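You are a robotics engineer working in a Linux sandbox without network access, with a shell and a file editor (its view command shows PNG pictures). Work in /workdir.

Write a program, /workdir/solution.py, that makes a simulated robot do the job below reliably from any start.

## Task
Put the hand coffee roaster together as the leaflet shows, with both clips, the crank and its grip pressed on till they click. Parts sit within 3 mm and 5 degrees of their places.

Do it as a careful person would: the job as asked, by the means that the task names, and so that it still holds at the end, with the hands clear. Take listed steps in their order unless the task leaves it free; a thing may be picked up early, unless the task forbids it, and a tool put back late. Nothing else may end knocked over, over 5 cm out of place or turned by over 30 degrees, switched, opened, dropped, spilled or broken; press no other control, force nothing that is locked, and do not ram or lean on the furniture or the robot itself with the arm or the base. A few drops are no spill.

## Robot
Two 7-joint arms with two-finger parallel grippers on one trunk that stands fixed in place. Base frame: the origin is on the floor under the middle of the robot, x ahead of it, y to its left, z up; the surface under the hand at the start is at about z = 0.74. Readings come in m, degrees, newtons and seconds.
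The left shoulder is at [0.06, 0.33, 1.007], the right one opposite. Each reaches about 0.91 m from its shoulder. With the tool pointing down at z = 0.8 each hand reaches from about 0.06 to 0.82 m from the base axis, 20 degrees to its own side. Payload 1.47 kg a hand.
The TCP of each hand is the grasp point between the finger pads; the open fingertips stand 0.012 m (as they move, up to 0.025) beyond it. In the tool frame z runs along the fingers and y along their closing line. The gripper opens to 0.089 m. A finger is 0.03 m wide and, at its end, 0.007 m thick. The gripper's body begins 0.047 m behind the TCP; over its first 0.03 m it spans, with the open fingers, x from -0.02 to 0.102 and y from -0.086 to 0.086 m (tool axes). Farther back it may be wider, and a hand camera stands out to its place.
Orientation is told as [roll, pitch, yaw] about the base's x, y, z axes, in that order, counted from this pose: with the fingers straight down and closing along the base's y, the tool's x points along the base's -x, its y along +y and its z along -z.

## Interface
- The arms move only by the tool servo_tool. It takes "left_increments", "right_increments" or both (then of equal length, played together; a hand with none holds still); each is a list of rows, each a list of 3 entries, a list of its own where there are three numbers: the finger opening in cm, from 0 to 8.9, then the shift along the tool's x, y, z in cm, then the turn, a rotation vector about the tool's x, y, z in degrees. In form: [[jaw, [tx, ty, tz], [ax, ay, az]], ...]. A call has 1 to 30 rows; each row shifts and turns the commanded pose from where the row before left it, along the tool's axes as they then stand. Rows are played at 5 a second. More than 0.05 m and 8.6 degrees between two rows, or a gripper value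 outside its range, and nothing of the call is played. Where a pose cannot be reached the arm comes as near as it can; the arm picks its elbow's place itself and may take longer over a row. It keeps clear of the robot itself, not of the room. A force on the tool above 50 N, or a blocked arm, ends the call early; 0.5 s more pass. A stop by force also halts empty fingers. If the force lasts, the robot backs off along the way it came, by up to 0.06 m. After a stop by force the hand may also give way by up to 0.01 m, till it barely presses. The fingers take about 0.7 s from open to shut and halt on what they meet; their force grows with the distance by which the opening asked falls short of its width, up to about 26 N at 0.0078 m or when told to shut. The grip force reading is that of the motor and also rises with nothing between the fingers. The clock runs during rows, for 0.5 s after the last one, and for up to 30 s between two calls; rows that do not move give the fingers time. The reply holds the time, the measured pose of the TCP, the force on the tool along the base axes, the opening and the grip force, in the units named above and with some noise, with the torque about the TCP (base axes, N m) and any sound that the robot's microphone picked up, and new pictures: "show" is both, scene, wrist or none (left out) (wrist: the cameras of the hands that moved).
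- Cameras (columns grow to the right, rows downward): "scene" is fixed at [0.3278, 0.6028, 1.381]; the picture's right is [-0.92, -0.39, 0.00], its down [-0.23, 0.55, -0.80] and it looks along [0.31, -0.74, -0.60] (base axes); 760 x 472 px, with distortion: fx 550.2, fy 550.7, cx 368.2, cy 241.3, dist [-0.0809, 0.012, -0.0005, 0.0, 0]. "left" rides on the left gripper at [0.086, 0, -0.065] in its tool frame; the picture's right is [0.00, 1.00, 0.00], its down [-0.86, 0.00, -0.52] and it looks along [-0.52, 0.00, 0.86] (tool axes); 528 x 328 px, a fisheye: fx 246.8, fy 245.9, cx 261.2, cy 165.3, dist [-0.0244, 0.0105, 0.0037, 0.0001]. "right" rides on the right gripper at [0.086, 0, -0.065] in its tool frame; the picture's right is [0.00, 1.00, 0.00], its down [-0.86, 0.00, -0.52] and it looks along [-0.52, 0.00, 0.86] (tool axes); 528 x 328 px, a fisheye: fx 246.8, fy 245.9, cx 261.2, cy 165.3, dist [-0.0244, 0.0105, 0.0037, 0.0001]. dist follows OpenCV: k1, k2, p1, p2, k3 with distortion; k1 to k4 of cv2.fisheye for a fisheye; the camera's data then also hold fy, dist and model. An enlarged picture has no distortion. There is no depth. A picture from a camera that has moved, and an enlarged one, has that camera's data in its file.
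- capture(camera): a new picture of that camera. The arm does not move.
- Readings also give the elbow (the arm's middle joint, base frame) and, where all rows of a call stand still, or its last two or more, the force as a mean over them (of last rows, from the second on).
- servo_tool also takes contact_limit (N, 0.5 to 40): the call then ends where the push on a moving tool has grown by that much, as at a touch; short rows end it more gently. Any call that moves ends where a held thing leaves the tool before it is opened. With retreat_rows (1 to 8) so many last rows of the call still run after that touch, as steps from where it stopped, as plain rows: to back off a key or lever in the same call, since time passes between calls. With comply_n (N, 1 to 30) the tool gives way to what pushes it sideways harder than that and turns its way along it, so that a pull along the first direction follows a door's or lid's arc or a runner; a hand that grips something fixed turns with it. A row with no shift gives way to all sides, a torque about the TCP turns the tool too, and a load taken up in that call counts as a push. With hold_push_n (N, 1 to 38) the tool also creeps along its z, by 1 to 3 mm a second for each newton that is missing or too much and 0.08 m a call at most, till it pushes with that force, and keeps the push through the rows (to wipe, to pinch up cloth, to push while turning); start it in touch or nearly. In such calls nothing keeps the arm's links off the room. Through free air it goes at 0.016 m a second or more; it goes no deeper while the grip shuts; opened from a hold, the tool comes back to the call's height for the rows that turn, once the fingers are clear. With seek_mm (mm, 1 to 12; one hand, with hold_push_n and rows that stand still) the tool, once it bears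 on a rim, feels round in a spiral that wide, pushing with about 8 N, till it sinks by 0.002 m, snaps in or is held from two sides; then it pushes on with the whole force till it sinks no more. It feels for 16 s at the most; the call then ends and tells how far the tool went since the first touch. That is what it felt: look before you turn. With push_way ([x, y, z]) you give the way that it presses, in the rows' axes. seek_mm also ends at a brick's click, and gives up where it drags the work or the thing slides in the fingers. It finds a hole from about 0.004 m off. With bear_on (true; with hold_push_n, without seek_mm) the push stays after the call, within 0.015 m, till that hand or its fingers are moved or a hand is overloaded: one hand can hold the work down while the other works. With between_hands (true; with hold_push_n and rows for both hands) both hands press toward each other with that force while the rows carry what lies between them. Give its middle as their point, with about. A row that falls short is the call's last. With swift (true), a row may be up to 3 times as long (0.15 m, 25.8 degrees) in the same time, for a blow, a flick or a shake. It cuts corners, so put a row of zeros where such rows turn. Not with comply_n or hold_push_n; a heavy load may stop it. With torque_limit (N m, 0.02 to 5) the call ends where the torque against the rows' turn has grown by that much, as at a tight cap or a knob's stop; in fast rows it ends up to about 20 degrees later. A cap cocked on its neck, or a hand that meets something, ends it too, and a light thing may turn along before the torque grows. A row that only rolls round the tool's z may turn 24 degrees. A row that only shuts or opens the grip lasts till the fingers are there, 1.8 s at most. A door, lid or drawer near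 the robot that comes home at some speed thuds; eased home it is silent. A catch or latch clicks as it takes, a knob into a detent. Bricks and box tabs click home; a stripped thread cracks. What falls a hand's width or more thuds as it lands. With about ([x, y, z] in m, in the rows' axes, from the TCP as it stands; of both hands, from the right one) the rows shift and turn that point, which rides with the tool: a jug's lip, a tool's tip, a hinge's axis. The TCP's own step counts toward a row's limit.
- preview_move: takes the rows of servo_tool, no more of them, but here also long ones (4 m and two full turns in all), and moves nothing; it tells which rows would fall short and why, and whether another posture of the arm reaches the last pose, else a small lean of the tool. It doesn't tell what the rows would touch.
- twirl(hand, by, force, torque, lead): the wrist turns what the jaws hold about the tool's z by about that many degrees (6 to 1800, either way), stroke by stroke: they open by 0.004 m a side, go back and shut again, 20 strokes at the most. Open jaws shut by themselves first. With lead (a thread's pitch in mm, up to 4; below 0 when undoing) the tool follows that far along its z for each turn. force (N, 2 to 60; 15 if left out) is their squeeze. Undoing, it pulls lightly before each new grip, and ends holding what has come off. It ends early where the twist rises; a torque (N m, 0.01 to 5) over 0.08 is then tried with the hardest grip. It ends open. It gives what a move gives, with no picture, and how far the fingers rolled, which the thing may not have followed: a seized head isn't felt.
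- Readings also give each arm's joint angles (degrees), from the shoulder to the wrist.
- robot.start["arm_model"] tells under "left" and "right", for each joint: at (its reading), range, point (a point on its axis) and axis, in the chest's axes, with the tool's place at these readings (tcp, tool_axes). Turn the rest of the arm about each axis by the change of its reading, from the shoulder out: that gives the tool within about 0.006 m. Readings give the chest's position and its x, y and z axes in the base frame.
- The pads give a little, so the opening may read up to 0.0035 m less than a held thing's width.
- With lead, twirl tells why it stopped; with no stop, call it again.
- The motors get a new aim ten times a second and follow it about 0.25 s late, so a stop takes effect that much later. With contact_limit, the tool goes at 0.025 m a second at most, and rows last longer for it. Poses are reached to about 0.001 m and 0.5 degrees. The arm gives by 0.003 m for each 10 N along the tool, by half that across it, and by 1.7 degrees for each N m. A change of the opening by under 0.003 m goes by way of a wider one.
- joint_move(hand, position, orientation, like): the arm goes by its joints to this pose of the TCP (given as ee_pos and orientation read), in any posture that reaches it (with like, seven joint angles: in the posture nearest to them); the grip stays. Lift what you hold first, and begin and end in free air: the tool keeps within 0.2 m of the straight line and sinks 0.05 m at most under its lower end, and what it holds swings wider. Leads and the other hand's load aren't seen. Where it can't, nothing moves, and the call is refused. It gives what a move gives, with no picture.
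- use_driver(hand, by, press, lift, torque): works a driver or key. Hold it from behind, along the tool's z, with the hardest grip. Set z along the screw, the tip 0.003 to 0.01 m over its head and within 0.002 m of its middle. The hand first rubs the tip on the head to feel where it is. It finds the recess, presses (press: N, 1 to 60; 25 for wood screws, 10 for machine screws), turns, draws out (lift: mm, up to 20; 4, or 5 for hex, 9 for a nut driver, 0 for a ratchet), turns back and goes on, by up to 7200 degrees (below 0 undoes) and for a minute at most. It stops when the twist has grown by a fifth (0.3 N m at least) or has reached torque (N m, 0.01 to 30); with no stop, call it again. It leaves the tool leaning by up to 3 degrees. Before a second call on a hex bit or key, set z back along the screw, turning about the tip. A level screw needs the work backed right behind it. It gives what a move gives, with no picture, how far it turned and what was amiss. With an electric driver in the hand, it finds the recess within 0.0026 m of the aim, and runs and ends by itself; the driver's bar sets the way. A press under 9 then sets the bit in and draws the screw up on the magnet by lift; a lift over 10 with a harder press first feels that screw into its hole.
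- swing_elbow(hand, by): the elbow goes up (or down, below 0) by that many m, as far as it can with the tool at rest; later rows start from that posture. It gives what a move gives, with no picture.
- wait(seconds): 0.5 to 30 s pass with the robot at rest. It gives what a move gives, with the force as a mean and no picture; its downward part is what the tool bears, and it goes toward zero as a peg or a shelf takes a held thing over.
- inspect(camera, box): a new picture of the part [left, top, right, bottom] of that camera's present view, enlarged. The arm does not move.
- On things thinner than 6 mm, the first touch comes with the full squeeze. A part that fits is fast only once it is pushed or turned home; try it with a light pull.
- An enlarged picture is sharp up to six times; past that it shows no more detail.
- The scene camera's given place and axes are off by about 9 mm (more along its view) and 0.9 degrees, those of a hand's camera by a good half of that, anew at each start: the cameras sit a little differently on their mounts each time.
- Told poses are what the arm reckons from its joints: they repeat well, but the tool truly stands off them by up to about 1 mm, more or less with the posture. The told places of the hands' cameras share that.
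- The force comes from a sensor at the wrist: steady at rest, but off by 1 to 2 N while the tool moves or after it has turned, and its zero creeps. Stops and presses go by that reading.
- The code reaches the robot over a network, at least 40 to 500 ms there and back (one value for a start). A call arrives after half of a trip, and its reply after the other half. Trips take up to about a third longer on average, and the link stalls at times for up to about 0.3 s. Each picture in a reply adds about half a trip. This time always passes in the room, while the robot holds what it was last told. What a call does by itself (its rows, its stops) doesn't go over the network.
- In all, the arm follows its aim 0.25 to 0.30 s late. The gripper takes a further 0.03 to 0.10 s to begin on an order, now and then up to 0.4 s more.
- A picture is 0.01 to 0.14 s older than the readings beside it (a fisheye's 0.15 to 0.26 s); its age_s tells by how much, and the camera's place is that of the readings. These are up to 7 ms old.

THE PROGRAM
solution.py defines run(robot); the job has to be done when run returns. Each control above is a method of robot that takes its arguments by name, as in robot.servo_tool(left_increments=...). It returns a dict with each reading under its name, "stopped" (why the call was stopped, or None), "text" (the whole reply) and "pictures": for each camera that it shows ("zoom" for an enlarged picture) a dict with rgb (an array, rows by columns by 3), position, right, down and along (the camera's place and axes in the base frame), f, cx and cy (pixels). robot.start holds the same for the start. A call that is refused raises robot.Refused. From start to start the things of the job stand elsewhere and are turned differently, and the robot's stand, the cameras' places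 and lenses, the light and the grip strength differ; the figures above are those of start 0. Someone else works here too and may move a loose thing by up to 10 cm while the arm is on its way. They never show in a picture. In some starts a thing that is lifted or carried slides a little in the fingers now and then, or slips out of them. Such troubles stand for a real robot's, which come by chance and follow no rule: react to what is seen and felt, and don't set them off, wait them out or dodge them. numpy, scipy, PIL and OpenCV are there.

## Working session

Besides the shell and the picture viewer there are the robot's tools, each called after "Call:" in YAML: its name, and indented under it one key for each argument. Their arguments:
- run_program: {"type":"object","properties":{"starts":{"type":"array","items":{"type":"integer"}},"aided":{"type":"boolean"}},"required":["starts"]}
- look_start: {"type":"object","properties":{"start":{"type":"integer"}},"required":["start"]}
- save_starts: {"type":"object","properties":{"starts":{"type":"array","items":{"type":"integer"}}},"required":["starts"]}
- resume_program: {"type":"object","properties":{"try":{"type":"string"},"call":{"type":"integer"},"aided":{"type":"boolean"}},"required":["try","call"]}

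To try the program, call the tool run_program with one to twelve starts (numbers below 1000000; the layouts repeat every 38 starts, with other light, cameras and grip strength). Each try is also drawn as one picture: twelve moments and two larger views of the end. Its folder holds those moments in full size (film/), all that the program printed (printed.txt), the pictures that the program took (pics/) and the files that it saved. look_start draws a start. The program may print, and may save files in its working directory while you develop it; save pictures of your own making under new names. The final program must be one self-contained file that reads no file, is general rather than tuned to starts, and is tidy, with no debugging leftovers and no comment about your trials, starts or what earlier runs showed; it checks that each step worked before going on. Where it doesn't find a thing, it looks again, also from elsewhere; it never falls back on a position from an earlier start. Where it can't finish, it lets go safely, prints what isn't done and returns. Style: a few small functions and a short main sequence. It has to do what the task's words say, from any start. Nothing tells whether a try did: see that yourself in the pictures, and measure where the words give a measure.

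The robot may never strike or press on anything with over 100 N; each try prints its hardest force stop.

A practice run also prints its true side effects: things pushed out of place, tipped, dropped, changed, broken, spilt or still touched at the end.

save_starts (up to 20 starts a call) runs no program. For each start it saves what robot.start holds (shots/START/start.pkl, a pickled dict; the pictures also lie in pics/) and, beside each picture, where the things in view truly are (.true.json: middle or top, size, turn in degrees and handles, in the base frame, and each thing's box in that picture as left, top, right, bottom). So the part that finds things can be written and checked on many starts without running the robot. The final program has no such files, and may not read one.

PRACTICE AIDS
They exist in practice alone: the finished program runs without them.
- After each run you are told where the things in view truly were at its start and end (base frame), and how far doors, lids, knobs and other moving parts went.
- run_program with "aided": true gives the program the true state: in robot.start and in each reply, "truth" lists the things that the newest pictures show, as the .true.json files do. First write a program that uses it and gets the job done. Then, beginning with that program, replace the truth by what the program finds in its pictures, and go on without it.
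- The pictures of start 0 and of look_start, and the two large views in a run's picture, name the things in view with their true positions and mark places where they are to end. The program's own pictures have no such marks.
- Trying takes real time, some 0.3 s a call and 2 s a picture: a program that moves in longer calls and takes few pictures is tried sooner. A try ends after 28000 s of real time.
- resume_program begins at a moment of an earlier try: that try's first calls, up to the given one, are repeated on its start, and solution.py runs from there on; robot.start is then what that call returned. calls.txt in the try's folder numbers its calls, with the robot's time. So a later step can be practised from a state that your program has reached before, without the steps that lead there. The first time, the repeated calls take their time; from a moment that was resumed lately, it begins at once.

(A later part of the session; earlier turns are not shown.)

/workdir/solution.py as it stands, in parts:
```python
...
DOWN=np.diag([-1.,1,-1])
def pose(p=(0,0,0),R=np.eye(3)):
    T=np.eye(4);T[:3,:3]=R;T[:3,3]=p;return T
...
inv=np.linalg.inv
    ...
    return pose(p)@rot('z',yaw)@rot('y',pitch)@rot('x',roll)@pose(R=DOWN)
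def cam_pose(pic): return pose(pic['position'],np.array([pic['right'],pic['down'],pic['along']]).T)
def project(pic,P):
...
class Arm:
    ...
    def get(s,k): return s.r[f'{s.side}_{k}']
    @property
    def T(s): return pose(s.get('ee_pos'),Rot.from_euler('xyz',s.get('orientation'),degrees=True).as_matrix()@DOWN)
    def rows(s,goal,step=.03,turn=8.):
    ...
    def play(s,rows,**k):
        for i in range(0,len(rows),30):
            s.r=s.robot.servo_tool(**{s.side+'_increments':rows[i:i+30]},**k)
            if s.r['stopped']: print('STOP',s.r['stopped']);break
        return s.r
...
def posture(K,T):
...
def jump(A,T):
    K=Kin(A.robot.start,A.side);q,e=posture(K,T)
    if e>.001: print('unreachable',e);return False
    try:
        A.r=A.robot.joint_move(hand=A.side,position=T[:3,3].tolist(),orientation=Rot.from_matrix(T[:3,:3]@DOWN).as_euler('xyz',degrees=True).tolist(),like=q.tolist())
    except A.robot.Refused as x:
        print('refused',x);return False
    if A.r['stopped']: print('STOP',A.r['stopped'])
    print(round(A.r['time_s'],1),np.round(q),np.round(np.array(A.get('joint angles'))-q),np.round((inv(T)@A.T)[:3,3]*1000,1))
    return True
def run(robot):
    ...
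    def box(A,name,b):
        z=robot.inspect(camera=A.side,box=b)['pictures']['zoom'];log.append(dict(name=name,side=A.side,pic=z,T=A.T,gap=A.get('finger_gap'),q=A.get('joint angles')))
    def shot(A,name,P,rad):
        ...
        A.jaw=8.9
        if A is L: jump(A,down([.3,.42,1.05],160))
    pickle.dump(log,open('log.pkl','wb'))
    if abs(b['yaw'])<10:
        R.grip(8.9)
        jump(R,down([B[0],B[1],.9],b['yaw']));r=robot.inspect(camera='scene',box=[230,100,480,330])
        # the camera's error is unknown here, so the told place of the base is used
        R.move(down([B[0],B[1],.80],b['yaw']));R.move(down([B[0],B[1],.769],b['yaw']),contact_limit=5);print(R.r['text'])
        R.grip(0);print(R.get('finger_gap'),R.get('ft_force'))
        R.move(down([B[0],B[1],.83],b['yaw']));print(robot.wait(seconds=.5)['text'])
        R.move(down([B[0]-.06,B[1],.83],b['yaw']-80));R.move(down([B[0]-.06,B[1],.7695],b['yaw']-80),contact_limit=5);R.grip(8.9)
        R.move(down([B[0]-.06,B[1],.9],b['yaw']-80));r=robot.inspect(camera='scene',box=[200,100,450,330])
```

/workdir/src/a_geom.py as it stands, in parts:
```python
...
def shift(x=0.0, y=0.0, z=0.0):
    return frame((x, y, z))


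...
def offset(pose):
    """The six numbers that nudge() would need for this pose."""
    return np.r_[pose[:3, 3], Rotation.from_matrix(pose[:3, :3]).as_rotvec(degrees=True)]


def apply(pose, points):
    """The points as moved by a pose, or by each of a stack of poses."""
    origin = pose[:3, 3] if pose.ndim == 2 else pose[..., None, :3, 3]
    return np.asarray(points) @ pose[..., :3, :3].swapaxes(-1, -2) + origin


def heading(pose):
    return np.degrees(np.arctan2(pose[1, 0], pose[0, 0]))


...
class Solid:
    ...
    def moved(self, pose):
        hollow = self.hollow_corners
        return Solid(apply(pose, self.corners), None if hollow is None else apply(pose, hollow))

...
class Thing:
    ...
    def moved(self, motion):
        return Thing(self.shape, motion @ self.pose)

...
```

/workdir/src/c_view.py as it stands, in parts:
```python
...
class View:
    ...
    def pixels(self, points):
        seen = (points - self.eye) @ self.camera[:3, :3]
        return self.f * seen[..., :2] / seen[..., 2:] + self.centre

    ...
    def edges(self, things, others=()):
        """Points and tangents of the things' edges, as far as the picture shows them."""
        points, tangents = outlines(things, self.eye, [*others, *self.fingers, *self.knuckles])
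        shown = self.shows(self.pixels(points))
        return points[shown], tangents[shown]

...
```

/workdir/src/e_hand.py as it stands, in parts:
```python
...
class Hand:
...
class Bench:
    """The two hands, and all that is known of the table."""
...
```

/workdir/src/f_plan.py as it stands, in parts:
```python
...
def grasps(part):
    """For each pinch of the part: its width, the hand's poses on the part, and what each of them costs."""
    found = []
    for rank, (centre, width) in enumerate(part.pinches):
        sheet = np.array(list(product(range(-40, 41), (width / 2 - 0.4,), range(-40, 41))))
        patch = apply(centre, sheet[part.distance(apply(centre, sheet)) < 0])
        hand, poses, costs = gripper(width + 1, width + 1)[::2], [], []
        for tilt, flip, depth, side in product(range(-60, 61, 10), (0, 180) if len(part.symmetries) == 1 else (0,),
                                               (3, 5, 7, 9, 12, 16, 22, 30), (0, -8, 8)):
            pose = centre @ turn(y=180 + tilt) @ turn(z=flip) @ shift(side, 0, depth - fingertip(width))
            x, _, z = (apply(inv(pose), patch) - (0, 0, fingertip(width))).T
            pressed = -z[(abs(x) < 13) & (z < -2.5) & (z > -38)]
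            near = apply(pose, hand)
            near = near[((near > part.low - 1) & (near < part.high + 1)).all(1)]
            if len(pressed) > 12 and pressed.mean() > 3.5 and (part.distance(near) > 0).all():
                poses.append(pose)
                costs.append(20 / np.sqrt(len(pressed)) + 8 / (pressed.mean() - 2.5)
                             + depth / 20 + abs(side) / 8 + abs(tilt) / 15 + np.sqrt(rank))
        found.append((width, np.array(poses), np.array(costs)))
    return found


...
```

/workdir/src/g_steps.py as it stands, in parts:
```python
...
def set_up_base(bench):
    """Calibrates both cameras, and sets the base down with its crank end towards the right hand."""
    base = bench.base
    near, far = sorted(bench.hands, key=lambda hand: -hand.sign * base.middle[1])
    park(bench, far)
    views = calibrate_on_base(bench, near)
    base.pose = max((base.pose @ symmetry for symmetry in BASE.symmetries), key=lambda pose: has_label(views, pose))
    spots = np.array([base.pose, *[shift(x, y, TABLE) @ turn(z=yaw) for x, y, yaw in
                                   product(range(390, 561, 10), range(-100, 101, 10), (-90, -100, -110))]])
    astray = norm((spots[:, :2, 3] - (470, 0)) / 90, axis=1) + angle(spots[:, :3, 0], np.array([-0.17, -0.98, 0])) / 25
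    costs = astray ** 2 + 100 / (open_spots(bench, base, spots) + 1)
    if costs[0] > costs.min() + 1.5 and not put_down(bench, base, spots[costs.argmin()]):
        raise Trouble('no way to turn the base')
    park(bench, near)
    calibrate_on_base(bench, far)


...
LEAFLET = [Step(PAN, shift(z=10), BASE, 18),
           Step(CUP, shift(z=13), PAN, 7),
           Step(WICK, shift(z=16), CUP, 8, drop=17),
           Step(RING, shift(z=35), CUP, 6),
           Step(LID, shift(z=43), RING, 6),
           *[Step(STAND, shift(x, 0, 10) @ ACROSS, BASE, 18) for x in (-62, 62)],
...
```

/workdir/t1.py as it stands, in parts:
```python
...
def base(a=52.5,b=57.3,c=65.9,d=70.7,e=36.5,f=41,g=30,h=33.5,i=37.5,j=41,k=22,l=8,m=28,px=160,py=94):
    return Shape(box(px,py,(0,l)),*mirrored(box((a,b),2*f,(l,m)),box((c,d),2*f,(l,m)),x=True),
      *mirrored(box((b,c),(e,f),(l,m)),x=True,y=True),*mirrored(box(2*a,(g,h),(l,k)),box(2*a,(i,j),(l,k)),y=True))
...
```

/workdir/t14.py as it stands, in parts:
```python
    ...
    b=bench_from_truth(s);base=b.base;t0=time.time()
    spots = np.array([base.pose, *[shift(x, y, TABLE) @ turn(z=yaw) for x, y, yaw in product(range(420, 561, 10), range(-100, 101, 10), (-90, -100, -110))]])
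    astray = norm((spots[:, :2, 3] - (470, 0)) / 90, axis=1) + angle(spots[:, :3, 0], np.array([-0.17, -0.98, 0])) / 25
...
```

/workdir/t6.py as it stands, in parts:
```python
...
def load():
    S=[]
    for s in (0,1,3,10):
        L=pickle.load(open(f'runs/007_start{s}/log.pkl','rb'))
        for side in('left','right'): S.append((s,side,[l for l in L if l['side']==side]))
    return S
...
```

```bash
cd /workdir; python3 - <<'E'
def sub(f,a,b,n=1):
    s=open(f).read(); assert a in s,(f,a); open(f,'w').write(s.replace(a,b) if n==0 else s.replace(a,b,n))
sub('src/f_plan.py',"product(range(-60, 61, 10), (0, 180)","product(range(-180, 180, 10), (0, 180)")
sub('src/g_steps.py',"costs.min() + 1.5","costs.min() + 3")
sub('src/g_steps.py',"range(390, 561, 10)","range(420, 561, 10)")
E
cat > src/z_dev.py <<'E'


# ================================================================ DEV ONLY
import pickle, time, sys, os, traceback, io
np.set_printoptions(precision=1, suppress=True, linewidth=200)
_LOG = open('log.txt', 'w')
_S = {'n': 0, 'v': 0, 't': 0.0, 'truth': {}, 'bench': None}


def _log(*a):
    print(f"[{_S['n']} t={_S['t']:.0f} cpu={time.process_time():.0f}]", *a, file=_LOG, flush=True)


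class _Proxy:
    def __init__(self, robot):
        self._r, self.start, self.Refused = robot, robot.start, robot.Refused
        self._truth(robot.start)

    def _truth(self, reply):
        for t in reply.get('truth') or []:
            _S['truth'].setdefault(t['name'], []).append((_S['n'], t['centre'], t.get('yaw'), t.get('tilt')))

    def __getattr__(self, name):
        def call(**kw):
            try:
                reply = getattr(self._r, name)(**kw)
            except Exception as e:
                _S['n'] += 1
                _log(name, 'EXC', repr(e))
                raise
            _S['n'] += 1
            _S['t'] = reply.get('time_s', _S['t'])
            self._truth(reply)
            side = 'left' if 'left_increments' in kw or kw.get('hand') == 'left' or kw.get('camera') == 'left' else 'right'
            opts = {k: v for k, v in kw.items() if 'increments' not in k and k not in ('like', 'position', 'orientation')}
            if name != 'inspect':
                rows = kw.get(f'{side}_increments') or []
                g = lambda k: np.array(reply.get(f'{side}_{k}'))
                extra = [l for l in reply['text'].split('\n') if l and not l.startswith(('left_', 'right_', 'time_s', 'chest', 'truth'))]
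                _log(name[:5], side[0], len(rows), opts or '', 'p', 1000 * g('ee_pos'), g('orientation'), 'F', g('ft_force'),
                     'gap %.1f' % (1000 * g('finger_gap')), g('finger_force'), 'q', g('joint angles').round(), 'STOP' if reply['stopped'] else '', ' | '.join(extra)[:400])
            return reply
        return call


def _overlay(view, things, others, motion):
    im = (255 * (view.picture['rgb'][..., ::-1] / 255.) ** 0.7).astype(np.uint8).copy()
    for ts, colour in ((things, (255, 120, 0)), ([t.moved(motion) for t in things], (0, 0, 255))):
        p, _ = view.edges(ts, [o for o in others if o not in things])
        for u in view.pixels(p)[::2]:
            cv2.circle(im, tuple(int(round(a * 16)) for a in u), 9, colour, -1, cv2.LINE_AA, 4)
    return im


_register = register


def register(views, things, others, spread, freedom, pivot=None):
    motion, support = _register(views, things, others, spread, freedom, pivot)
    who = sys._getframe(1).f_code.co_name
    if who not in ('find', '<genexpr>', '<listcomp>'):
        _S['v'] += 1
        piv = shift(*things[0].middle)
        _log('  REG', _S['v'], who, things[0].shape.name, len(things), 'moved', offset(inv(piv) @ motion @ piv), 'at', apply(motion, things[0].middle), 'sup %.2f' % support)
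        cv2.imwrite(f"reg{_S['v']:03d}.jpg", _overlay(views[0], things, others, motion))
    return motion, support


_look = Hand.look
_VIEWS = open('views.pkl', 'wb')


def _look2(self, point, radius):
    view = _look(self, point, radius)
    pic = dict(view.picture)
    pic['rgb'] = cv2.imencode('.png', pic['rgb'])[1]
    b = _S['bench']
    pickle.dump(dict(n=_S['n'], who=sys._getframe(1).f_code.co_name, side=self.side, pic=pic, gap=self.gap, correction=self.correction, grasp=self.grasp,
                     held=b.things.index(self.held) if self.held in b.things else None,
                     things=[(t.shape.name, t.pose.copy(), b.things.index(t.holder) if t.holder else None) for t in b.things]), _VIEWS)
    _VIEWS.flush()
    return view


Hand.look = _look2
_bench_init = Bench.__init__


def _bench_init2(self, robot):
    _bench_init(self, robot)
    _S['bench'] = self


Bench.__init__ = _bench_init2
_PARTS = {p.name: p for p in (*KIT, STAND, SHIELD, DRUM)}


def _snapshot(tag):
    b = _S['bench']
    state = dict(things=[(t.shape.name, t.pose, b.things.index(t.holder) if t.holder else None) for t in b.things], ground=b.ground.astype(np.float16),
                 corr=[h.correction for h in b.hands], opening=[h.opening for h in b.hands], n=_S['n'], tag=tag)
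    pickle.dump(state, open(f"state{_S['n']:04d}.pkl", 'wb'))
    _log('=====', tag)


def _restore(robot, path):
    state, b = pickle.load(open(path, 'rb')), Bench(robot)
    b.things = [Thing(_PARTS[n], p) for n, p, _ in state['things']]
    for t, (_, _, h) in zip(b.things, state['things']):
        t.holder = None if h is None else b.things[h]
    b.base, b.ground = b.things[0], state['ground'].astype(np.float32)
    for h, c, o in zip(b.hands, state['corr'], state['opening']):
        h.correction, h.opening = c, o
    _S['n'] = state['n']
    return b, state['tag']


def _traced(f, before=None, after=None):
    def g(*a, **k):
        if before:
            before(*a, **k)
        try:
            out = f(*a, **k)
        except Trouble as e:
            _log('  TROUBLE in', f.__name__, e)
            raise
        if after:
            after(out, *a, **k)
        return out
    return g


fit_part = _traced(fit_part, lambda b, s, *a: _snapshot((LEAFLET.index(s) if False else [i for i, x in enumerate(LEAFLET) if x is s][0], s.part.name)))
take_stock = _traced(take_stock, None, lambda o, b: [_log('  stock', t.shape.name, t.middle, round(heading(t.pose))) for t in b.things])
set_up_base = _traced(set_up_base, None, lambda o, b: _log('  corr', [offset(h.correction).round(2).tolist() for h in b.hands], 'base', b.base.pose[:3, 3], heading(b.base.pose)))
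pick_up = _traced(pick_up, lambda b, t, c, *a: _log('  plan', t.shape.name, c.hand.side, 'w', c.width, 'grasp', offset(inv(t.pose) @ c.pick @ DOWN), 'posture', np.array(c.hand.posture(c.pick)), np.array(c.hand.posture(c.place))))
_run = run


def run(robot):
    robot = _Proxy(robot)
    try:
        if _RESUME:
            bench, (k, _) = _restore(robot, _RESUME)
            for step in LEAFLET[k:_UNTIL]:
                fit_part(bench, step)
        else:
            _run(robot)
    except Exception:
        print(traceback.format_exc()[-900:])
    finally:
        pickle.dump(_S['truth'], open('truth.pkl', 'wb'))
        _log('END')
E
cat > build.sh <<'E'
#!/bin/bash
# build.sh [final | state.pkl [until]]
cd /workdir
if [ "$1" = final ]; then cat src/[a-h]_*.py > solution.py; else
cat src/[a-h]_*.py src/z_dev.py > solution.py
echo "_RESUME, _UNTIL = '$1', ${2:-None}" >> solution.py; fi
python3 -m py_compile solution.py && python3 -m pyflakes solution.py 2>/dev/null | head
E
chmod +x build.sh; ./build.sh
```

```text
(no output)
```

Call:
run_program:
  starts: [9,11,3]
  aided: true

```text
start 9: the program ran to its end; ended at 241 s after 105 calls; force stops 0; side effects: none; picture: runs/008_start9/film.png
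truly, at the start (base frame, m): iron roaster base middle [0.538, 0.038, 0.754], turned -80.0 degrees; chaff pan middle [0.668, 0.049, 0.751], turned 87.0 degrees; brass burner cup middle [0.337, -0.038, 0.754], turned 108.0 degrees; felt wick pad middle [0.549, 0.261, 0.748], turned 64.0 degrees; black flame ring middle [0.537, 0.171, 0.747], turned 64.0 degrees; snuffer lid middle [0.741, 0.017, 0.751], turned 133.0 degrees; copper wind shield middle [0.616, 0.254, 0.772], turned -107.0 degrees; red drum stand middle [0.689, 0.232, 0.802], turned -107.0 degrees; brass bearing block middle [0.523, -0.1, 0.748], turned 68.0 degrees; copper wind shield middle [0.653, 0.243, 0.772], turned -107.0 degrees; red drum stand middle [0.725, 0.22, 0.802], turned -107.0 degrees; brass bearing block middle [0.433, 0.07, 0.748], turned 6.0 degrees; pierced steel drum middle [0.718, -0.104, 0.773], turned -176.0 degrees; black keeper clip middle [0.611, -0.13, 0.749], turned -15.0 degrees; black keeper clip middle [0.392, -0.071, 0.749], turned 81.0 degrees; roaster crank middle [0.392, -0.152, 0.753], turned 10.0 degrees
truly, at the end (base frame, m): iron roaster base middle [0.537, 0.039, 0.754], turned -80.0 degrees; chaff pan middle [0.537, 0.04, 0.761], turned 100.0 degrees; brass burner cup middle [0.538, 0.04, 0.768], turned 88.0 degrees; felt wick pad middle [0.538, 0.039, 0.766], turned 50.0 degrees; black flame ring middle [0.538, 0.039, 0.783], turned 52.0 degrees; snuffer lid middle [0.741, 0.017, 0.751], turned 133.0 degrees; copper wind shield middle [0.616, 0.254, 0.772], turned -107.0 degrees; red drum stand middle [0.689, 0.232, 0.802], turned -107.0 degrees; brass bearing block middle [0.523, -0.1, 0.748], turned 68.0 degrees; copper wind shield middle [0.653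, 0.243, 0.772], turned -107.0 degrees; red drum stand middle [0.725, 0.22, 0.802], turned -107.0 degrees; brass bearing block middle [0.433, 0.07, 0.748], turned 6.0 degrees; pierced steel drum middle [0.718, -0.104, 0.773], turned -176.0 degrees; black keeper clip middle [0.611, -0.13, 0.749], turned -15.0 degrees; black keeper clip middle [0.392, -0.071, 0.749], turned 81.0 degrees; roaster crank middle [0.392, -0.152, 0.753], turned 10.0 degrees
chaff pan: [ 0.2  1.3 -0.3] 0.42
burner cup: [-1.6  1.6  0.6] 0.71
wick: [-0.4  1.4  0.1] 0.76
flame ring: [1.2 1.4 0.2] 0.59
Not done: the snuffer lid is not where it was

start 11: the program ran to its end; ended at 331 s after 154 calls; force stops 0; side effects: none; picture: runs/008_start11/film.png
truly, at the start (base frame, m): iron roaster base middle [0.57, 0.044, 0.754], turned -89.0 degrees; chaff pan middle [0.671, 0.052, 0.751], turned -89.0 degrees; brass burner cup middle [0.461, 0.227, 0.754], turned -109.0 degrees; felt wick pad middle [0.309, 0.159, 0.748], turned -6.0 degrees; black flame ring middle [0.454, 0.338, 0.747], turned 94.0 degrees; snuffer lid middle [0.468, -0.035, 0.751], turned -103.0 degrees; copper wind shield middle [0.63, 0.261, 0.772], turned -92.0 degrees; red drum stand middle [0.706, 0.259, 0.802], turned -92.0 degrees; brass bearing block middle [0.548, 0.169, 0.748], turned 138.0 degrees; copper wind shield middle [0.668, 0.26, 0.772], turned -92.0 degrees; red drum stand middle [0.744, 0.258, 0.802], turned -92.0 degrees; brass bearing block middle [0.411, 0.128, 0.748], turned -36.0 degrees; pierced steel drum middle [0.698, -0.158, 0.773], turned -153.0 degrees; black keeper clip middle [0.757, 0.046, 0.749], turned -101.0 degrees; black keeper clip middle [0.583, -0.202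, 0.749], turned -170.0 degrees; roaster crank middle [0.577, -0.11, 0.753], turned 90.0 degrees
truly, at the end (base frame, m): iron roaster base middle [0.57, 0.044, 0.754], turned -88.0 degrees; chaff pan middle [0.57, 0.045, 0.761], turned -89.0 degrees; brass burner cup middle [0.571, 0.044, 0.768], turned 162.0 degrees; felt wick pad middle [0.57, 0.045, 0.766], turned -29.0 degrees; black flame ring middle [0.571, 0.044, 0.783], turned 56.0 degrees; snuffer lid middle [0.572, 0.044, 0.794], turned -86.0 degrees; copper wind shield middle [0.631, 0.259, 0.772], turned -92.0 degrees; red drum stand middle [0.569, 0.106, 0.806], turned -179.0 degrees; brass bearing block middle [0.548, 0.169, 0.748], turned 138.0 degrees; copper wind shield middle [0.668, 0.26, 0.772], turned -92.0 degrees; red drum stand middle [0.572, -0.018, 0.806], turned 2.0 degrees; brass bearing block middle [0.411, 0.128, 0.748], turned -36.0 degrees; pierced steel drum middle [0.698, -0.158, 0.773], turned -153.0 degrees; black keeper clip middle [0.757, 0.046, 0.749], turned -101.0 degrees; black keeper clip middle [0.583, -0.202, 0.749], turned -170.0 degrees; roaster crank middle [0.577, -0.11, 0.753], turned 90.0 degrees
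chaff pan: [ 0.3  1.2 -0. ] 0.43
burner cup: [0.3 0.5 0.6] 0.66
wick: [-0.8  1.7  0.2] 0.82
flame ring: [-0.5 -0.8  0.6] 0.49
snuffer lid: [ 1.  -0.7  0.4] 0.72
stand: [-0.  -0.  -0.1] 0.70
stand: [ 1.1 -0.4  0.1] 0.83
Not done: the wind shield has slipped out of the fingers

start 3: the program ran to its end; ended at 224 s after 109 calls; force stops 0; side effects: none; picture: runs/008_start3/film.png
truly, at the start (base frame, m): iron roaster base middle [0.498, 0.005, 0.754], turned -177.0 degrees; chaff pan middle [0.66, 0.028, 0.751], turned -88.0 degrees; brass burner cup middle [0.374, 0.339, 0.754], turned -169.0 degrees; felt wick pad middle [0.354, 0.211, 0.748], turned -124.0 degrees; black flame ring middle [0.447, 0.146, 0.747], turned 125.0 degrees; snuffer lid middle [0.724, 0.15, 0.751], turned 171.0 degrees; copper wind shield middle [0.623, 0.287, 0.772], turned -98.0 degrees; red drum stand middle [0.698, 0.276, 0.802], turned -98.0 degrees; brass bearing block middle [0.457, -0.1, 0.748], turned 52.0 degrees; copper wind shield middle [0.661, 0.281, 0.772], turned -98.0 degrees; red drum stand middle [0.736, 0.27, 0.802], turned -98.0 degrees; brass bearing block middle [0.581, 0.09, 0.748], turned -73.0 degrees; pierced steel drum middle [0.711, -0.178, 0.773], turned -175.0 degrees; black keeper clip middle [0.561, -0.211, 0.749], turned -22.0 degrees; black keeper clip middle [0.465, -0.163, 0.749], turned -41.0 degrees; roaster crank middle [0.564, -0.08, 0.753], turned 169.0 degrees
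truly, at the end (base frame, m): iron roaster base middle [0.47, 0.018, 0.754], turned -90.0 degrees; chaff pan middle [0.47, 0.018, 0.761], turned -90.0 degrees; brass burner cup middle [0.471, 0.018, 0.768], turned 177.0 degrees; felt wick pad middle [0.471, 0.018, 0.766], turned -140.0 degrees; black flame ring middle [0.453, 0.084, 0.776], turned 133.0 degrees; snuffer lid middle [0.724, 0.15, 0.751], turned 171.0 degrees; copper wind shield middle [0.623, 0.287, 0.772], turned -98.0 degrees; red drum stand middle [0.698, 0.276, 0.802], turned -98.0 degrees; brass bearing block middle [0.457, -0.1, 0.748], turned 52.0 degrees; copper wind shield middle [0.661, 0.281, 0.772], turned -98.0 degrees; red drum stand middle [0.736, 0.27, 0.802], turned -98.0 degrees; brass bearing block middle [0.581, 0.09, 0.748], turned -73.0 degrees; pierced steel drum middle [0.711, -0.178, 0.773], turned -175.0 degrees; black keeper clip middle [0.561, -0.211, 0.749], turned -22.0 degrees; black keeper clip middle [0.465, -0.163, 0.749], turned -41.0 degrees; roaster crank middle [0.564, -0.08, 0.753], turned 169.0 degrees
chaff pan: [-0.3  2.3 -0.1] 0.44
burner cup: [ 1.3 -0.8  0.6] 0.76
wick: [0.6 0.5 0.1] 0.73
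Not done: the flame ring has slipped out of the fingers
```

```bash
cd /workdir; cut -c1-330 runs/008_start3/log.txt | tail -42
```

```text
[78 t=170 cpu=30] servo l 2  p [375.4 338.8 778. ] [   0.   -10.  -165.2] F [-0.1  0.1 -0.1] gap 43.9 25.2 q [ 38.   0. -40. 152.   4.  38.   9.]  left joints allow a turn about the tool's z of: [180.0, -160.0]
[79 t=172 cpu=30] servo l 4  p [375.  339.7 833.1] [   0.    -9.7 -165.1] F [ 0.   0.4 -1.3] gap 43.9 26.1 q [ 35. -12. -38. 150.  -7.  49.  18.]  left joints allow a turn about the tool's z of: [230.0, -160.0]
[80 t=175 cpu=30] servo l 14  p [472.   17.5 822.8] [   0.2  -10.1 -179.7] F [-0.4  0.1 -0.5] gap 43.9 25.6 q [ 54.  27. -21. 107.  18.  58.  24.]  left joints allow a turn about the tool's z of: [210.0, -170.0]
[81 t=175 cpu=31]   REG 15 check_grasp burner cup 1 moved [-1.4 -0.1 -1.9  0.   1.  -0. ] at [468.   16.6 798.4] sup 0.71
[81 t=175 cpu=31]   REG 16 measure_seat base 2 moved [-0.6 -0.2  0.4  0.   0.   0.4] at [468.8  17.7 754.8] sup 0.58
[81 t=175 cpu=31]   REG 17 measure_seat chaff pan 1 moved [-0.6  0.3 -0.  -0.  -0.   0.1] at [468.2  18.  761.5] sup 0.55
[82 t=177 cpu=31] servo l 4  p [471.2  18.1 804.5] [  -0.1   -8.9 -179.7] F [-0.1  0.1 -0.6] gap 43.9 25.6 q [ 54.  28. -20. 109.  18.  54.  24.]  left joints allow a turn about the tool's z of: [250.0, -170.0]
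[83 t=180 cpu=31] servo l 8 {'contact_limit': 4} p [472.   17.3 792.1] [   0.    -9.  -179.2] F [0.  0.1 0.2] gap 43.9 26.1 q [ 53.  29. -20. 109.  19.  53.  23.] STOP left joints allow a turn about the tool's z of: [250.0, -170.0] | stopped in row 8 (left hand): the force on the tool changed by as much as was asked; the command
[84 t=181 cpu=31] servo l 2  p [472.   17.3 792.1] [   0.    -9.  -179.2] F [-0.1  0.  -0.1] gap 52.0 0.1 q [ 53.  29. -20. 109.  19.  53.  23.]  left joints allow a turn about the tool's z of: [250.0, -170.0]
[85 t=182 cpu=31] servo l 5  p [472.4  17.6 847.2] [   0.    -9.  -179.2] F [ 0.   0.  -0.4] gap 52.0 0.0 q [ 54.  24. -21. 107.  16.  59.  26.]  left joints allow a turn about the tool's z of: [210.0, -170.0]
[86 t=182 cpu=31]   REG 18 fit_part burner cup 1 moved [ 1.3 -0.8  0.6  0.1  0.   0. ] at [470.1  16.9 768.1] sup 0.76
[86 t=182 cpu=31] ===== (2, 'wick')
[86 t=182 cpu=33]   plan wick right w 32.8 grasp [  0.    0.   34.9   0.   -0.  150. ] posture [538.7  48.  -91.4] [463.2  43.3 -84.9]
[87 t=188 cpu=33] servo l 16  p [339.6 389.4 999.9] [  -0.1    0.  -135.9] F [ 0.1  0.1 -0.1] gap 52.0 0.0 q [ 26. -45. -29. 144. -21.  78.  54.]  left joints allow a turn about the tool's z of: [290.0, -230.0]
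[88 t=194 cpu=33] servo r 23  p [354.  209.2 830. ] [  0.1  -0.2 150. ] F [ 0.3  0.2 -0.2] gap 41.2 0.0 q [ 41.  39.  26.  89. -20.  57. 103.]  right joints allow a turn about the tool's z of: [110.0, -300.0]
[89 t=194 cpu=33]   REG 19 confirm wick 1 moved [ 0.4  1.2 -0.2  0.   0.   0. ] at [354.8 210.6 748.3] sup 0.70
[90 t=195 cpu=33] servo r 2  p [354.8 210.3 797.2] [ -0.1   0.3 150.1] F [ 0.2 -0.3 -0.3] gap 41.2 0.1 q [ 42.  42.  25.  90. -21.  53. 104.]  right joints allow a turn about the tool's z of: [110.0, -300.0]
[91 t=197 cpu=33] servo r 6 {'contact_limit': 5} p [354.8 211.  774.3] [ -0.2  -0.3 150.1] F [-0.2  0.   0.2] gap 41.2 0.1 q [ 42.  44.  24.  90. -22.  50. 104.]  right joints allow a turn about the tool's z of: [110.0, -300.0]
[92 t=198 cpu=33] servo r 2  p [354.7 211.  774.4] [ -0.1   0.3 150.1] F [ 0.  -0.1  0.1] gap 41.2 0.0 q [ 42.  44.  24.  90. -22.  50. 104.]  right joints allow a turn about the tool's z of: [110.0, -300.0]
[93 t=199 cpu=33] servo r 2  p [354.8 211.  774.6] [  0.4   0.2 150.1] F [ 0.2 -0.1  0.5] gap 32.9 25.6 q [ 43.  44.  24.  89. -22.  51. 104.]  right joints allow a turn about the tool's z of: [110.0, -300.0]
[94 t=201 cpu=33] servo r 4  p [354.4 209.9 828.7] [  0.4   0.2 150. ] F [-0.1  0.1 -0.5] gap 32.9 26.1 q [ 42.  39.  25.  88. -19.  57. 103.]  right joints allow a turn about the tool's z of: [110.0, -300.0]
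[95 t=204 cpu=33] servo r 11  p [467.7  17.6 841.2] [ -0.3   0.1 135.2] F [ 0.   0.1 -0.1] gap 32.9 26.2 q [ 21.  22.  21. 111. -11.  48.  92.]  right joints allow a turn about the tool's z of: [90.0, -300.0]
[96 t=204 cpu=33]   REG 20 check_grasp wick 1 moved [-1.1  1.2 -0.8  0.1  0.1  0. ] at [466.7  18.5 813.9] sup 0.66
[96 t=204 cpu=33]   REG 21 measure_seat base 3 moved [ 1.5  0.8 -1.2  0.   0.  -0.5] at [470.4  18.5 753.6] sup 0.63
[96 t=204 cpu=33]   REG 22 measure_seat burner cup 1 moved [ 0.6 -0.1  0.   0.  -0.  -0. ] at [470.9  18.4 766.3] sup 0.70
[97 t=205 cpu=33] servo r 4  p [471.6  17.2 820.3] [ -0.1   0.1 135.2] F [-0.1  0.1  0.2] gap 32.9 26.1 q [ 22.  25.  20. 111. -12.  46.  93.]  right joints allow a turn about the tool's z of: [90.0, -300.0]
[98 t=207 cpu=33] servo r 7 {'contact_limit': 4} p [472.3  17.3 807.3] [  0.4   0.2 134.7] F [ 0.   0.2 -0.1] gap 32.9 25.1 q [ 22.  27.  19. 111. -12.  45.  94.]  right joints allow a turn about the tool's z of: [90.0, -300.0]
[99 t=209 cpu=33] servo r 2  p [472.3  17.4 807.5] [  0.4   0.2 134.7] F [-0.1  0.   0.1] gap 40.5 0.1 q [ 22.  27.  19. 111. -12.  45.  94.]  right joints allow a turn about the tool's z of: [90.0, -300.0]
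[100 t=210 cpu=33] servo r 5  p [471.8  17.5 863.1] [  0.4   0.2 134.7] F [-0.1  0.   0. ] gap 40.5 0.1 q [ 22.  21.  20. 109.  -9.  52.  92.]  right joints allow a turn about the tool's z of: [90.0, -300.0]
[101 t=210 cpu=33]   REG 23 fit_part wick 1 moved [ 0.6  0.5  0.1  0.3 -0.1 -0. ] at [471.   19.  763.9] sup 0.73
[101 t=210 cpu=33] ===== (3, 'flame ring')
[101 t=210 cpu=35]   plan flame ring right w 43.8 grasp [  0.    0.   31.8   0.   -0.  105. ] posture [ 536.6   47.4 -117.9] [ 464.7   43.1 -100.4]
[102 t=215 cpu=35] servo r 9  p [448.1 144.4 827.2] [ -0.3  -0.3 113.1] F [-0.1  0.1 -0.1] gap 51.5 0.1 q [ 37.  37.  18.  90. -13.  54. 125.]  right joints allow a turn about the tool's z of: [80.0, -320.0]
[103 t=215 cpu=35]   REG 24 confirm flame ring 1 moved [-0.3  1.3 -0.2  0.   0.   0. ] at [447.4 145.5 746.8] sup 0.48
[104 t=216 cpu=35] servo r 2  p [447.4 145.1 793.4] [  0.2  -0.1 112.8] F [-0.4 -0.2  0.4] gap 51.5 0.0 q [ 38.  40.  17.  91. -14.  51. 126.]  right joints allow a turn about the tool's z of: [80.0, -320.0]
[105 t=218 cpu=35] servo r 6 {'contact_limit': 5} p [447.1 145.9 771.1] [ -0.1   0.4 112.6] F [ 0.1 -0.1  0. ] gap 51.5 0.1 q [ 38.  43.  16.  91. -14.  49. 127.]  right joints allow a turn about the tool's z of: [80.0, -320.0]
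[106 t=219 cpu=35] servo r 2  p [448.  145.2 772.4] [  0.2  -0.1 113.1] F [ 0.   0.1 -0.1] gap 51.5 0.1 q [ 38.  42.  16.  91. -14.  49. 126.]  right joints allow a turn about the tool's z of: [80.0, -320.0]
[107 t=221 cpu=35] servo r 2  p [447.  144.7 772.5] [  0.1  -0.2 113.1] F [ 0.1 -0.2  0.1] gap 42.8 25.6 q [ 38.  42.  16.  91. -14.  48. 126.]  right joints allow a turn about the tool's z of: [80.0, -320.0]
[108 t=222 cpu=35] servo r 4  p [447.4 144.3 826.8] [  0.1  -0.2 113.1] F [ 0.1 -0.1 -0.9] gap 42.8 25.7 q [ 37.  37.  17.  90. -12.  54. 125.]  right joints allow a turn about the tool's z of: [80.0, -320.0]
[109 t=224 cpu=35] servo r 8  p [462.4  52.7 836.2] [ -0.2   0.  118.3] F [-1.7 -2.  -0.7] gap 0.0 21.1 q [ 28.  26.  17. 106. -10.  49. 112.] STOP right joints allow a turn about the tool's z of: [70.0, -320.0] | stopped in row 6 (right hand): the held thing left the tool; the commanded pose is now the measured one
[109 t=224 cpu=35]   TROUBLE in fit_part the flame ring has slipped out of the fingers
[109 t=224 cpu=35] END
```

```bash
cd /workdir; cut -c1-300 runs/008_start11/log.txt | tail -48; tail -8 runs/008_start9/log.txt | cut -c1-300; grep stock runs/008_start9/log.txt
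```

```text
[118 t=249 cpu=36]   REG 32 fit_part snuffer lid 1 moved [ 1.  -0.6  0.4 -0.2  0.3  0. ] at [571.   43.2 794.5] sup 0.72
[118 t=249 cpu=36] ===== (5, 'stand')
[118 t=249 cpu=37]   plan stand left w 43.6 grasp [ -0.    0.  113.9  -0.   -0.  -90. ] posture [581.6  63.1   4.4] [490.9  52.6 -64.9]
[119 t=253 cpu=37] servo l 12  p [705.6 258.4 915.9] [ -0.2  -0.2 178.1] F [-0.1  0.   0. ] gap 51.6 0.1 q [ 21.  41. -23.  70.  16.  72.  -4.]  left joints allow a turn about the tool's z of: [190.0, -190.0]
[120 t=253 cpu=37]   REG 33 confirm stand 1 moved [ 0.2 -0.4  0.1  0.   0.   0.2] at [705.3 258.6 802.1] sup 0.63
[121 t=254 cpu=37] servo l 2  p [705.  258.5 881.9] [ -0.1   0.2 178. ] F [-0.1 -0.2  0.4] gap 51.6 0.1 q [ 22.  42. -23.  74.  16.  67.  -4.]  left joints allow a turn about the tool's z of: [190.0, -190.0]
[122 t=256 cpu=37] servo l 6 {'contact_limit': 5} p [705.4 258.7 859.6] [ -0.1   0.2 178.6] F [ 0.  -0.1  0.1] gap 51.6 0.0 q [ 22.  43. -22.  76.  17.  64.  -4.]  left joints allow a turn about the tool's z of: [190.0, -190.0]
[123 t=258 cpu=37] servo l 2  p [705.4 258.2 859.9] [  0.4   0.  178.6] F [0.  0.  0.1] gap 51.6 0.0 q [ 21.  43. -22.  75.  17.  65.  -4.]  left joints allow a turn about the tool's z of: [190.0, -190.0]
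[124 t=259 cpu=37] servo l 2  p [705.1 258.3 860.4] [  0.3  -0.3 178.5] F [-0.3 -0.1  0. ] gap 44.0 27.3 q [ 21.  44. -22.  75.  17.  65.  -4.]  left joints allow a turn about the tool's z of: [190.0, -190.0]
[125 t=261 cpu=37] servo l 4  p [704.6 258.2 914.3] [  0.3  -0.3 178.6] F [ 0.   0.  -1.3] gap 44.0 27.5 q [ 21.  41. -22.  70.  16.  72.  -3.]  left joints allow a turn about the tool's z of: [190.0, -190.0]
[126 t=267 cpu=37] servo l 24  p [568.8 106.6 907.1] [ 0.   0.  91.1] F [ 0.2 -0.1 -1.4] gap 44.0 27.5 q [ 30.  20.  -7. 102.   3.  59. -67.]  left joints allow a turn about the tool's z of: [110.0, -270.0]
[127 t=267 cpu=37]   REG 34 check_grasp stand 1 moved [ 0.1 -0.3 -1.3 -0.2 -0.2 -0. ] at [568.4 105.6 848.7] sup 0.73
[127 t=267 cpu=37]   REG 35 measure_seat base 6 moved [ 0.9 -0.2  0.7  0.   0.   1.5] at [570.9  43.6 755.3] sup 0.57
[128 t=269 cpu=37] servo l 4  p [567.7 105.8 888.7] [ 0.  -0.1 92.7] F [ 0.1 -0.3 -1.2] gap 44.0 27.4 q [ 30.  21.  -7. 104.   3.  56. -66.]  left joints allow a turn about the tool's z of: [120.0, -270.0]
[129 t=271 cpu=37] servo l 12 {'contact_limit': 4} p [568.1 105.8 882.5] [ 0.5 -0.3 93.2] F [-0.4  0.1  0.1] gap 44.0 27.7 q [ 30.  22.  -7. 103.   3.  56. -65.] STOP left joints allow a turn about the tool's z of: [120.0, -270.0] | stopped in row 6 (left hand): the force on the tool changed by as m
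[130 t=288 cpu=38] servo l 10 {'hold_push_n': 10, 'seek_mm': 3, 'push_way': [0.005235963831419701, -0.008726415877184503, 0.9999482158335475]} p [569.3 106.  864.1] [ 0.1 -0.1 91.9] F [-0.1 -0.2  0.1] gap 44.0 27.6 q [ 29.  23.  -5. 105.   2.  53. -66.] STOP left joints allow a turn about the tool's
[131 t=290 cpu=38] servo l 2  p [569.2 105.9 864.1] [ 0.  -0.2 91.8] F [-0.2  0.   0.2] gap 51.2 0.0 q [ 29.  23.  -6. 105.   2.  53. -66.]  left joints allow a turn about the tool's z of: [120.0, -270.0]
[132 t=292 cpu=38] servo l 5  p [569.2 106.1 918.7] [ 0.  -0.2 91.8] F [0.  0.  0.3] gap 51.2 0.0 q [ 28.  19.  -5. 101.   2.  60. -66.]  left joints allow a turn about the tool's z of: [110.0, -270.0]
[133 t=292 cpu=38]   REG 36 fit_part stand 1 moved [ 0.1 -0.2 -0.1  0.1  0.2 -0.8] at [568.  105.4 807. ] sup 0.70
[133 t=292 cpu=38] ===== (6, 'stand')
[133 t=292 cpu=38]   plan stand left w 8 grasp [ -0.    0.  105.2   0.   -0.  180. ] posture [617.6  69.4 -85.9] [553.2  58.6  36.9]
[134 t=295 cpu=38] servo l 11  p [743.6 258.  906.2] [ 0.1  0.2 88.4] F [0.  0.  0.2] gap 16.4 0.1 q [  9.  51.  -6.  52.   5.  78. -88.]  left joints allow a turn about the tool's z of: [90.0, -280.0]
[135 t=295 cpu=38]   REG 37 confirm stand 1 moved [ 0.4  0.1 -0.   0.   0.   0.1] at [743.5 257.8 802. ] sup 0.71
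[136 t=297 cpu=38] servo l 2  p [743.7 257.6 872.9] [ 0.1  0.2 87.8] F [ 0.1 -0.1  0.3] gap 16.4 0.0 q [  9.  52.  -6.  56.   5.  73. -88.]  left joints allow a turn about the tool's z of: [90.0, -280.0]
[137 t=299 cpu=38] servo l 6 {'contact_limit': 5} p [743.5 257.4 851.7] [-0.2 -0.3 88.4] F [ 0.  -0.1 -0.1] gap 16.4 0.1 q [  9.  52.  -6.  59.   5.  69. -88.]  left joints allow a turn about the tool's z of: [100.0, -280.0]
[138 t=300 cpu=38] servo l 2  p [744.1 258.3 850.8] [ 0.   0.2 88.4] F [-0.1 -0.2  0. ] gap 16.4 0.0 q [  9.  52.  -6.  58.   5.  70. -88.]  left joints allow a turn about the tool's z of: [100.0, -280.0]
[139 t=301 cpu=38] servo l 2  p [744.  258.3 850.8] [ 0.   0.2 88.4] F [-0.1  0.   0. ] gap 8.0 27.9 q [  9.  52.  -6.  58.   5.  70. -88.]  left joints allow a turn about the tool's z of: [100.0, -280.0]
[140 t=303 cpu=38] servo l 4  p [743.5 258.7 905.1] [ 0.   0.2 88.4] F [ 0.1 -0.1 -1.7] gap 8.0 27.5 q [  8.  51.  -5.  52.   4.  77. -88.]  left joints allow a turn about the tool's z of: [90.0, -280.0]
[141 t=308 cpu=38] servo l 24  p [572.8 -17.8 899.1] [  -0.2    0.1 -177.4] F [-0.2  0.1 -1.6] gap 8.0 28.5 q [ 49.  34. -20.  83.  12.  65.  30.]  left joints allow a turn about the tool's z of: [220.0, -160.0]
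[142 t=308 cpu=38]   REG 38 check_grasp stand 1 moved [-0.2 -0.  -0.1  0.   0.8 -0. ] at [572.9 -18.  851.4] sup 0.84
[142 t=308 cpu=38]   REG 39 measure_seat base 7 moved [-0.7  0.3 -0.   0.   0.  -1.4] at [570.2  43.9 755.2] sup 0.64
[143 t=311 cpu=38] servo l 4  p [570.7 -17.6 877.9] [   0.1    0.7 -178.5] F [-0.1  0.1 -1.2] gap 8.0 27.6 q [ 49.  34. -19.  86.  12.  61.  29.]  left joints allow a turn about the tool's z of: [220.0, -160.0]
[144 t=314 cpu=38] servo l 12 {'contact_limit': 4} p [571.  -18.5 855. ] [   0.     0.6 -178.5] F [0.2 0.1 1.5] gap 8.0 28.2 q [ 49.  36. -18.  88.  12.  58.  29.]  left joints allow a turn about the tool's z of: [220.0, -160.0]
[145 t=315 cpu=38] servo l 2  p [571.  -18.2 853.9] [   0.     0.6 -178.5] F [ 0.1 -0.2 -0.2] gap 15.6 0.2 q [ 49.  36. -18.  88.  12.  58.  29.]  left joints allow a turn about the tool's z of: [220.0, -160.0]
[146 t=317 cpu=38] servo l 5  p [571.1 -18.3 908.6] [   0.     0.6 -178.5] F [ 0.1 -0.1 -0.1] gap 15.6 0.2 q [ 48.  33. -19.  84.  11.  65.  30.]  left joints allow a turn about the tool's z of: [220.0, -160.0]
[147 t=317 cpu=38]   REG 40 fit_part stand 1 moved [ 0.9 -0.5  0.1  0.1 -0.2 -0. ] at [572.6 -18.5 807.1] sup 0.83
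[147 t=317 cpu=38] ===== (7, 'wind shield')
[147 t=317 cpu=39]   plan wind shield left w 3 grasp [ 3.6  0.  69.6 -0.  10.   0. ] posture [506.9  50.8 106.8] [567.8  63.  126.8]
[148 t=323 cpu=39] servo l 24  p [629.9 257.7 871.1] [  0.1  10.1 -92.1] F [ 0.2 -0.2 -0.3] gap 10.4 0.1 q [ 46.  34. -42.  98.  14.  58.  88.]  left joints allow a turn about the tool's z of: [280.0, -110.0]
[149 t=323 cpu=39]   REG 41 confirm wind shield 1 moved [ 0.4 -4.4  0.   0.   0.   0.1] at [629.5 257.2 772. ] sup 0.78
[150 t=325 cpu=39] servo l 2  p [629.8 253.3 837.7] [  0.4  10.  -91.6] F [ 0.2  0.  -0.3] gap 10.4 0.1 q [ 45.  36. -41.  99.  16.  54.  89.]  left joints allow a turn about the tool's z of: [290.0, -110.0]
[151 t=327 cpu=39] servo l 6 {'contact_limit': 5} p [628.5 254.  814.6] [ -0.1   9.8 -91.7] F [-0.2 -0.2  0.1] gap 10.4 0.1 q [ 44.  38. -39. 100.  17.  52.  88.]  left joints allow a turn about the tool's z of: [290.0, -110.0]
[152 t=328 cpu=39] servo l 2  p [629.9 253.6 815.8] [ -0.1   9.8 -91.7] F [ 0.  -0.1  0.1] gap 10.4 0.0 q [ 44.  38. -39. 100.  17.  52.  88.]  left joints allow a turn about the tool's z of: [290.0, -110.0]
[153 t=329 cpu=39] servo l 2  p [629.8 253.6 815.7] [ -0.1   9.8 -91.7] F [-0.2  0.   0.1] gap 2.8 25.4 q [ 44.  38. -39. 100.  17.  52.  88.]  left joints allow a turn about the tool's z of: [290.0, -110.0]
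[154 t=331 cpu=39] servo l 4  p [629.5 252.3 870.9] [ -0.1   9.8 -91.7] F [-0.2 -0.3  0. ] gap 0.0 22.3 q [ 47.  34. -43.  97.  15.  59.  88.]  left joints allow a turn about the tool's z of: [290.0, -110.0]
[154 t=331 cpu=39]   TROUBLE in pick_up the wind shield has slipped out of the fingers
[154 t=331 cpu=39]   TROUBLE in fit_part the wind shield has slipped out of the fingers
[154 t=331 cpu=39] END
[103 t=235 cpu=37]   REG 27 fit_part flame ring 1 moved [ 1.2  1.4  0.2 -0.2 -0.1  0. ] at [538.7  39.3 782.9] sup 0.59
[103 t=235 cpu=37] ===== (4, 'snuffer lid')
[103 t=235 cpu=37]   plan snuffer lid left w 15.9 grasp [ 0.   0.  35.9  0.  -0.  75. ] posture [592.5  56.8 -98.1] [487.4  47.  -93.6]
[104 t=240 cpu=37] servo l 17  p [725.9 383.7 831. ] [ 0.  -0.1 86.5] F [-0.1 -0.3  0.7] gap 24.2 0.0 q [ -3.  48.  -2.  70.   2.  63. -99.]  left joints allow a turn about the tool's z of: [90.0, -290.0]
[105 t=240 cpu=38]   REG 28 confirm snuffer lid 1 moved [-0.3  0.1  0.1  0.   0.   0. ] at [725.7 384.3 750.8] sup 0.29
[105 t=240 cpu=38]   TROUBLE in pick_up the snuffer lid is not where it was
[105 t=240 cpu=38]   TROUBLE in fit_part the snuffer lid is not where it was
[105 t=240 cpu=38] END
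[27 t=48 cpu=27]   stock base [537.   38.3 754.2] 100
[27 t=48 cpu=27]   stock rack [672.  236.8 750. ] -107
[27 t=48 cpu=27]   stock wind shield [616.2 254.2 772. ] -107
[27 t=48 cpu=27]   stock wind shield [652.4 242.9 772. ] -107
[27 t=48 cpu=27]   stock stand [688.7 231.6 802. ] -107
[27 t=48 cpu=27]   stock stand [725.  220.2 802. ] -107
[27 t=48 cpu=27]   stock cradle [716.2 -95.2 746. ] -87
[27 t=48 cpu=27]   stock drum [ 716.7 -104.7  773. ] -87
[27 t=48 cpu=27]   stock chaff pan [666.2  49.7 751. ] 87
[27 t=48 cpu=27]   stock burner cup [336.3 -38.  754. ] 0
[27 t=48 cpu=27]   stock wick [548.8 261.3 748.5] 10
[27 t=48 cpu=27]   stock flame ring [536.8 170.5 747. ] 8
[27 t=48 cpu=27]   stock snuffer lid [726.1 384.2 750.8] 12
[27 t=48 cpu=27]   stock grip [ 590.  -192.7  758.5] 0
[27 t=48 cpu=27]   stock crank [ 390.8 -152.2  753. ] 11
[27 t=48 cpu=27]   stock bearing block [ 521.4 -100.   747.8] 67
[27 t=48 cpu=27]   stock bearing block [432.2  70.  747.8] 6
[27 t=48 cpu=27]   stock clip [ 608.9 -130.2  749. ] 165
[27 t=48 cpu=27]   stock clip [391.7 -71.2 749. ] 80
```

```bash
cd /workdir; grep -n STOP runs/008_start*/log.txt | sed 's/.*STOP//' | cut -c1-450| sed 's/.*| st/st/' | sort | uniq -c | sort -rn | head -20; ls runs/008_start11 runs/008_start11/film | head -90 | tr '\n' ' '; python3 - <<'E'
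import cv2,numpy as np
ims=[cv2.imread(f'/workdir/runs/008_start11/reg{k:03d}.jpg') for k in (41,34,35,38,39,40)]
cv2.imwrite('/workdir/v/a.png',np.vstack([np.hstack(ims[:3]),np.hstack(ims[3:])]))
E
```

```text
      3 stopped in row 8 (left hand): the force on the tool changed by as much as was asked; the commanded pose now lies on the row's line, as far along as the tool got
      2 stopped in row 7 (left hand): the force on the tool changed by as much as was asked; the commanded pose now lies on the row's line, as far along as the tool got
      1 stopped in row 7 (right hand): the force on the tool changed by as much as was asked; the commanded pose now lies on the row's line, as far along as the tool got
      1 stopped in row 6 (right hand): the held thing left the tool; the commanded pose is now the measured one
      1 stopped in row 6 (left hand): the force on the tool changed by as much as was asked; the commanded pose now lies on the row's line, as far along as the tool got
      1 stopped in row 10 (left hand): it sank and bears again, or is held from two sides; the commanded pose is now the measured one
runs/008_start11: calls.txt film film.png log.txt pics printed.txt reg001.jpg reg002.jpg reg003.jpg reg004.jpg reg005.jpg reg006.jpg reg007.jpg reg008.jpg reg009.jpg reg010.jpg reg011.jpg reg012.jpg reg013.jpg reg014.jpg reg015.jpg reg016.jpg reg017.jpg reg018.jpg reg019.jpg reg020.jpg reg021.jpg reg022.jpg reg023.jpg reg024.jpg reg025.jpg reg026.jpg reg027.jpg reg028.jpg reg029.jpg reg030.jpg reg031.jpg reg032.jpg reg033.jpg reg034.jpg reg035.jpg reg036.jpg reg037.jpg reg038.jpg reg039.jpg reg040.jpg reg041.jpg solution.py state0045.pkl state0060.pkl state0074.pkl state0089.pkl state0104.pkl state0118.pkl state0133.pkl state0147.pkl truth.pkl views.pkl  runs/008_start11/film: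 00_0s.png 01_20s.png 02_35s.png 03_77s.png 04_103s.png 05_122s.png 06_150s.png 07_176s.png 08_208s.png 09_246s.png 10_288s.png 11_331s.png 
```

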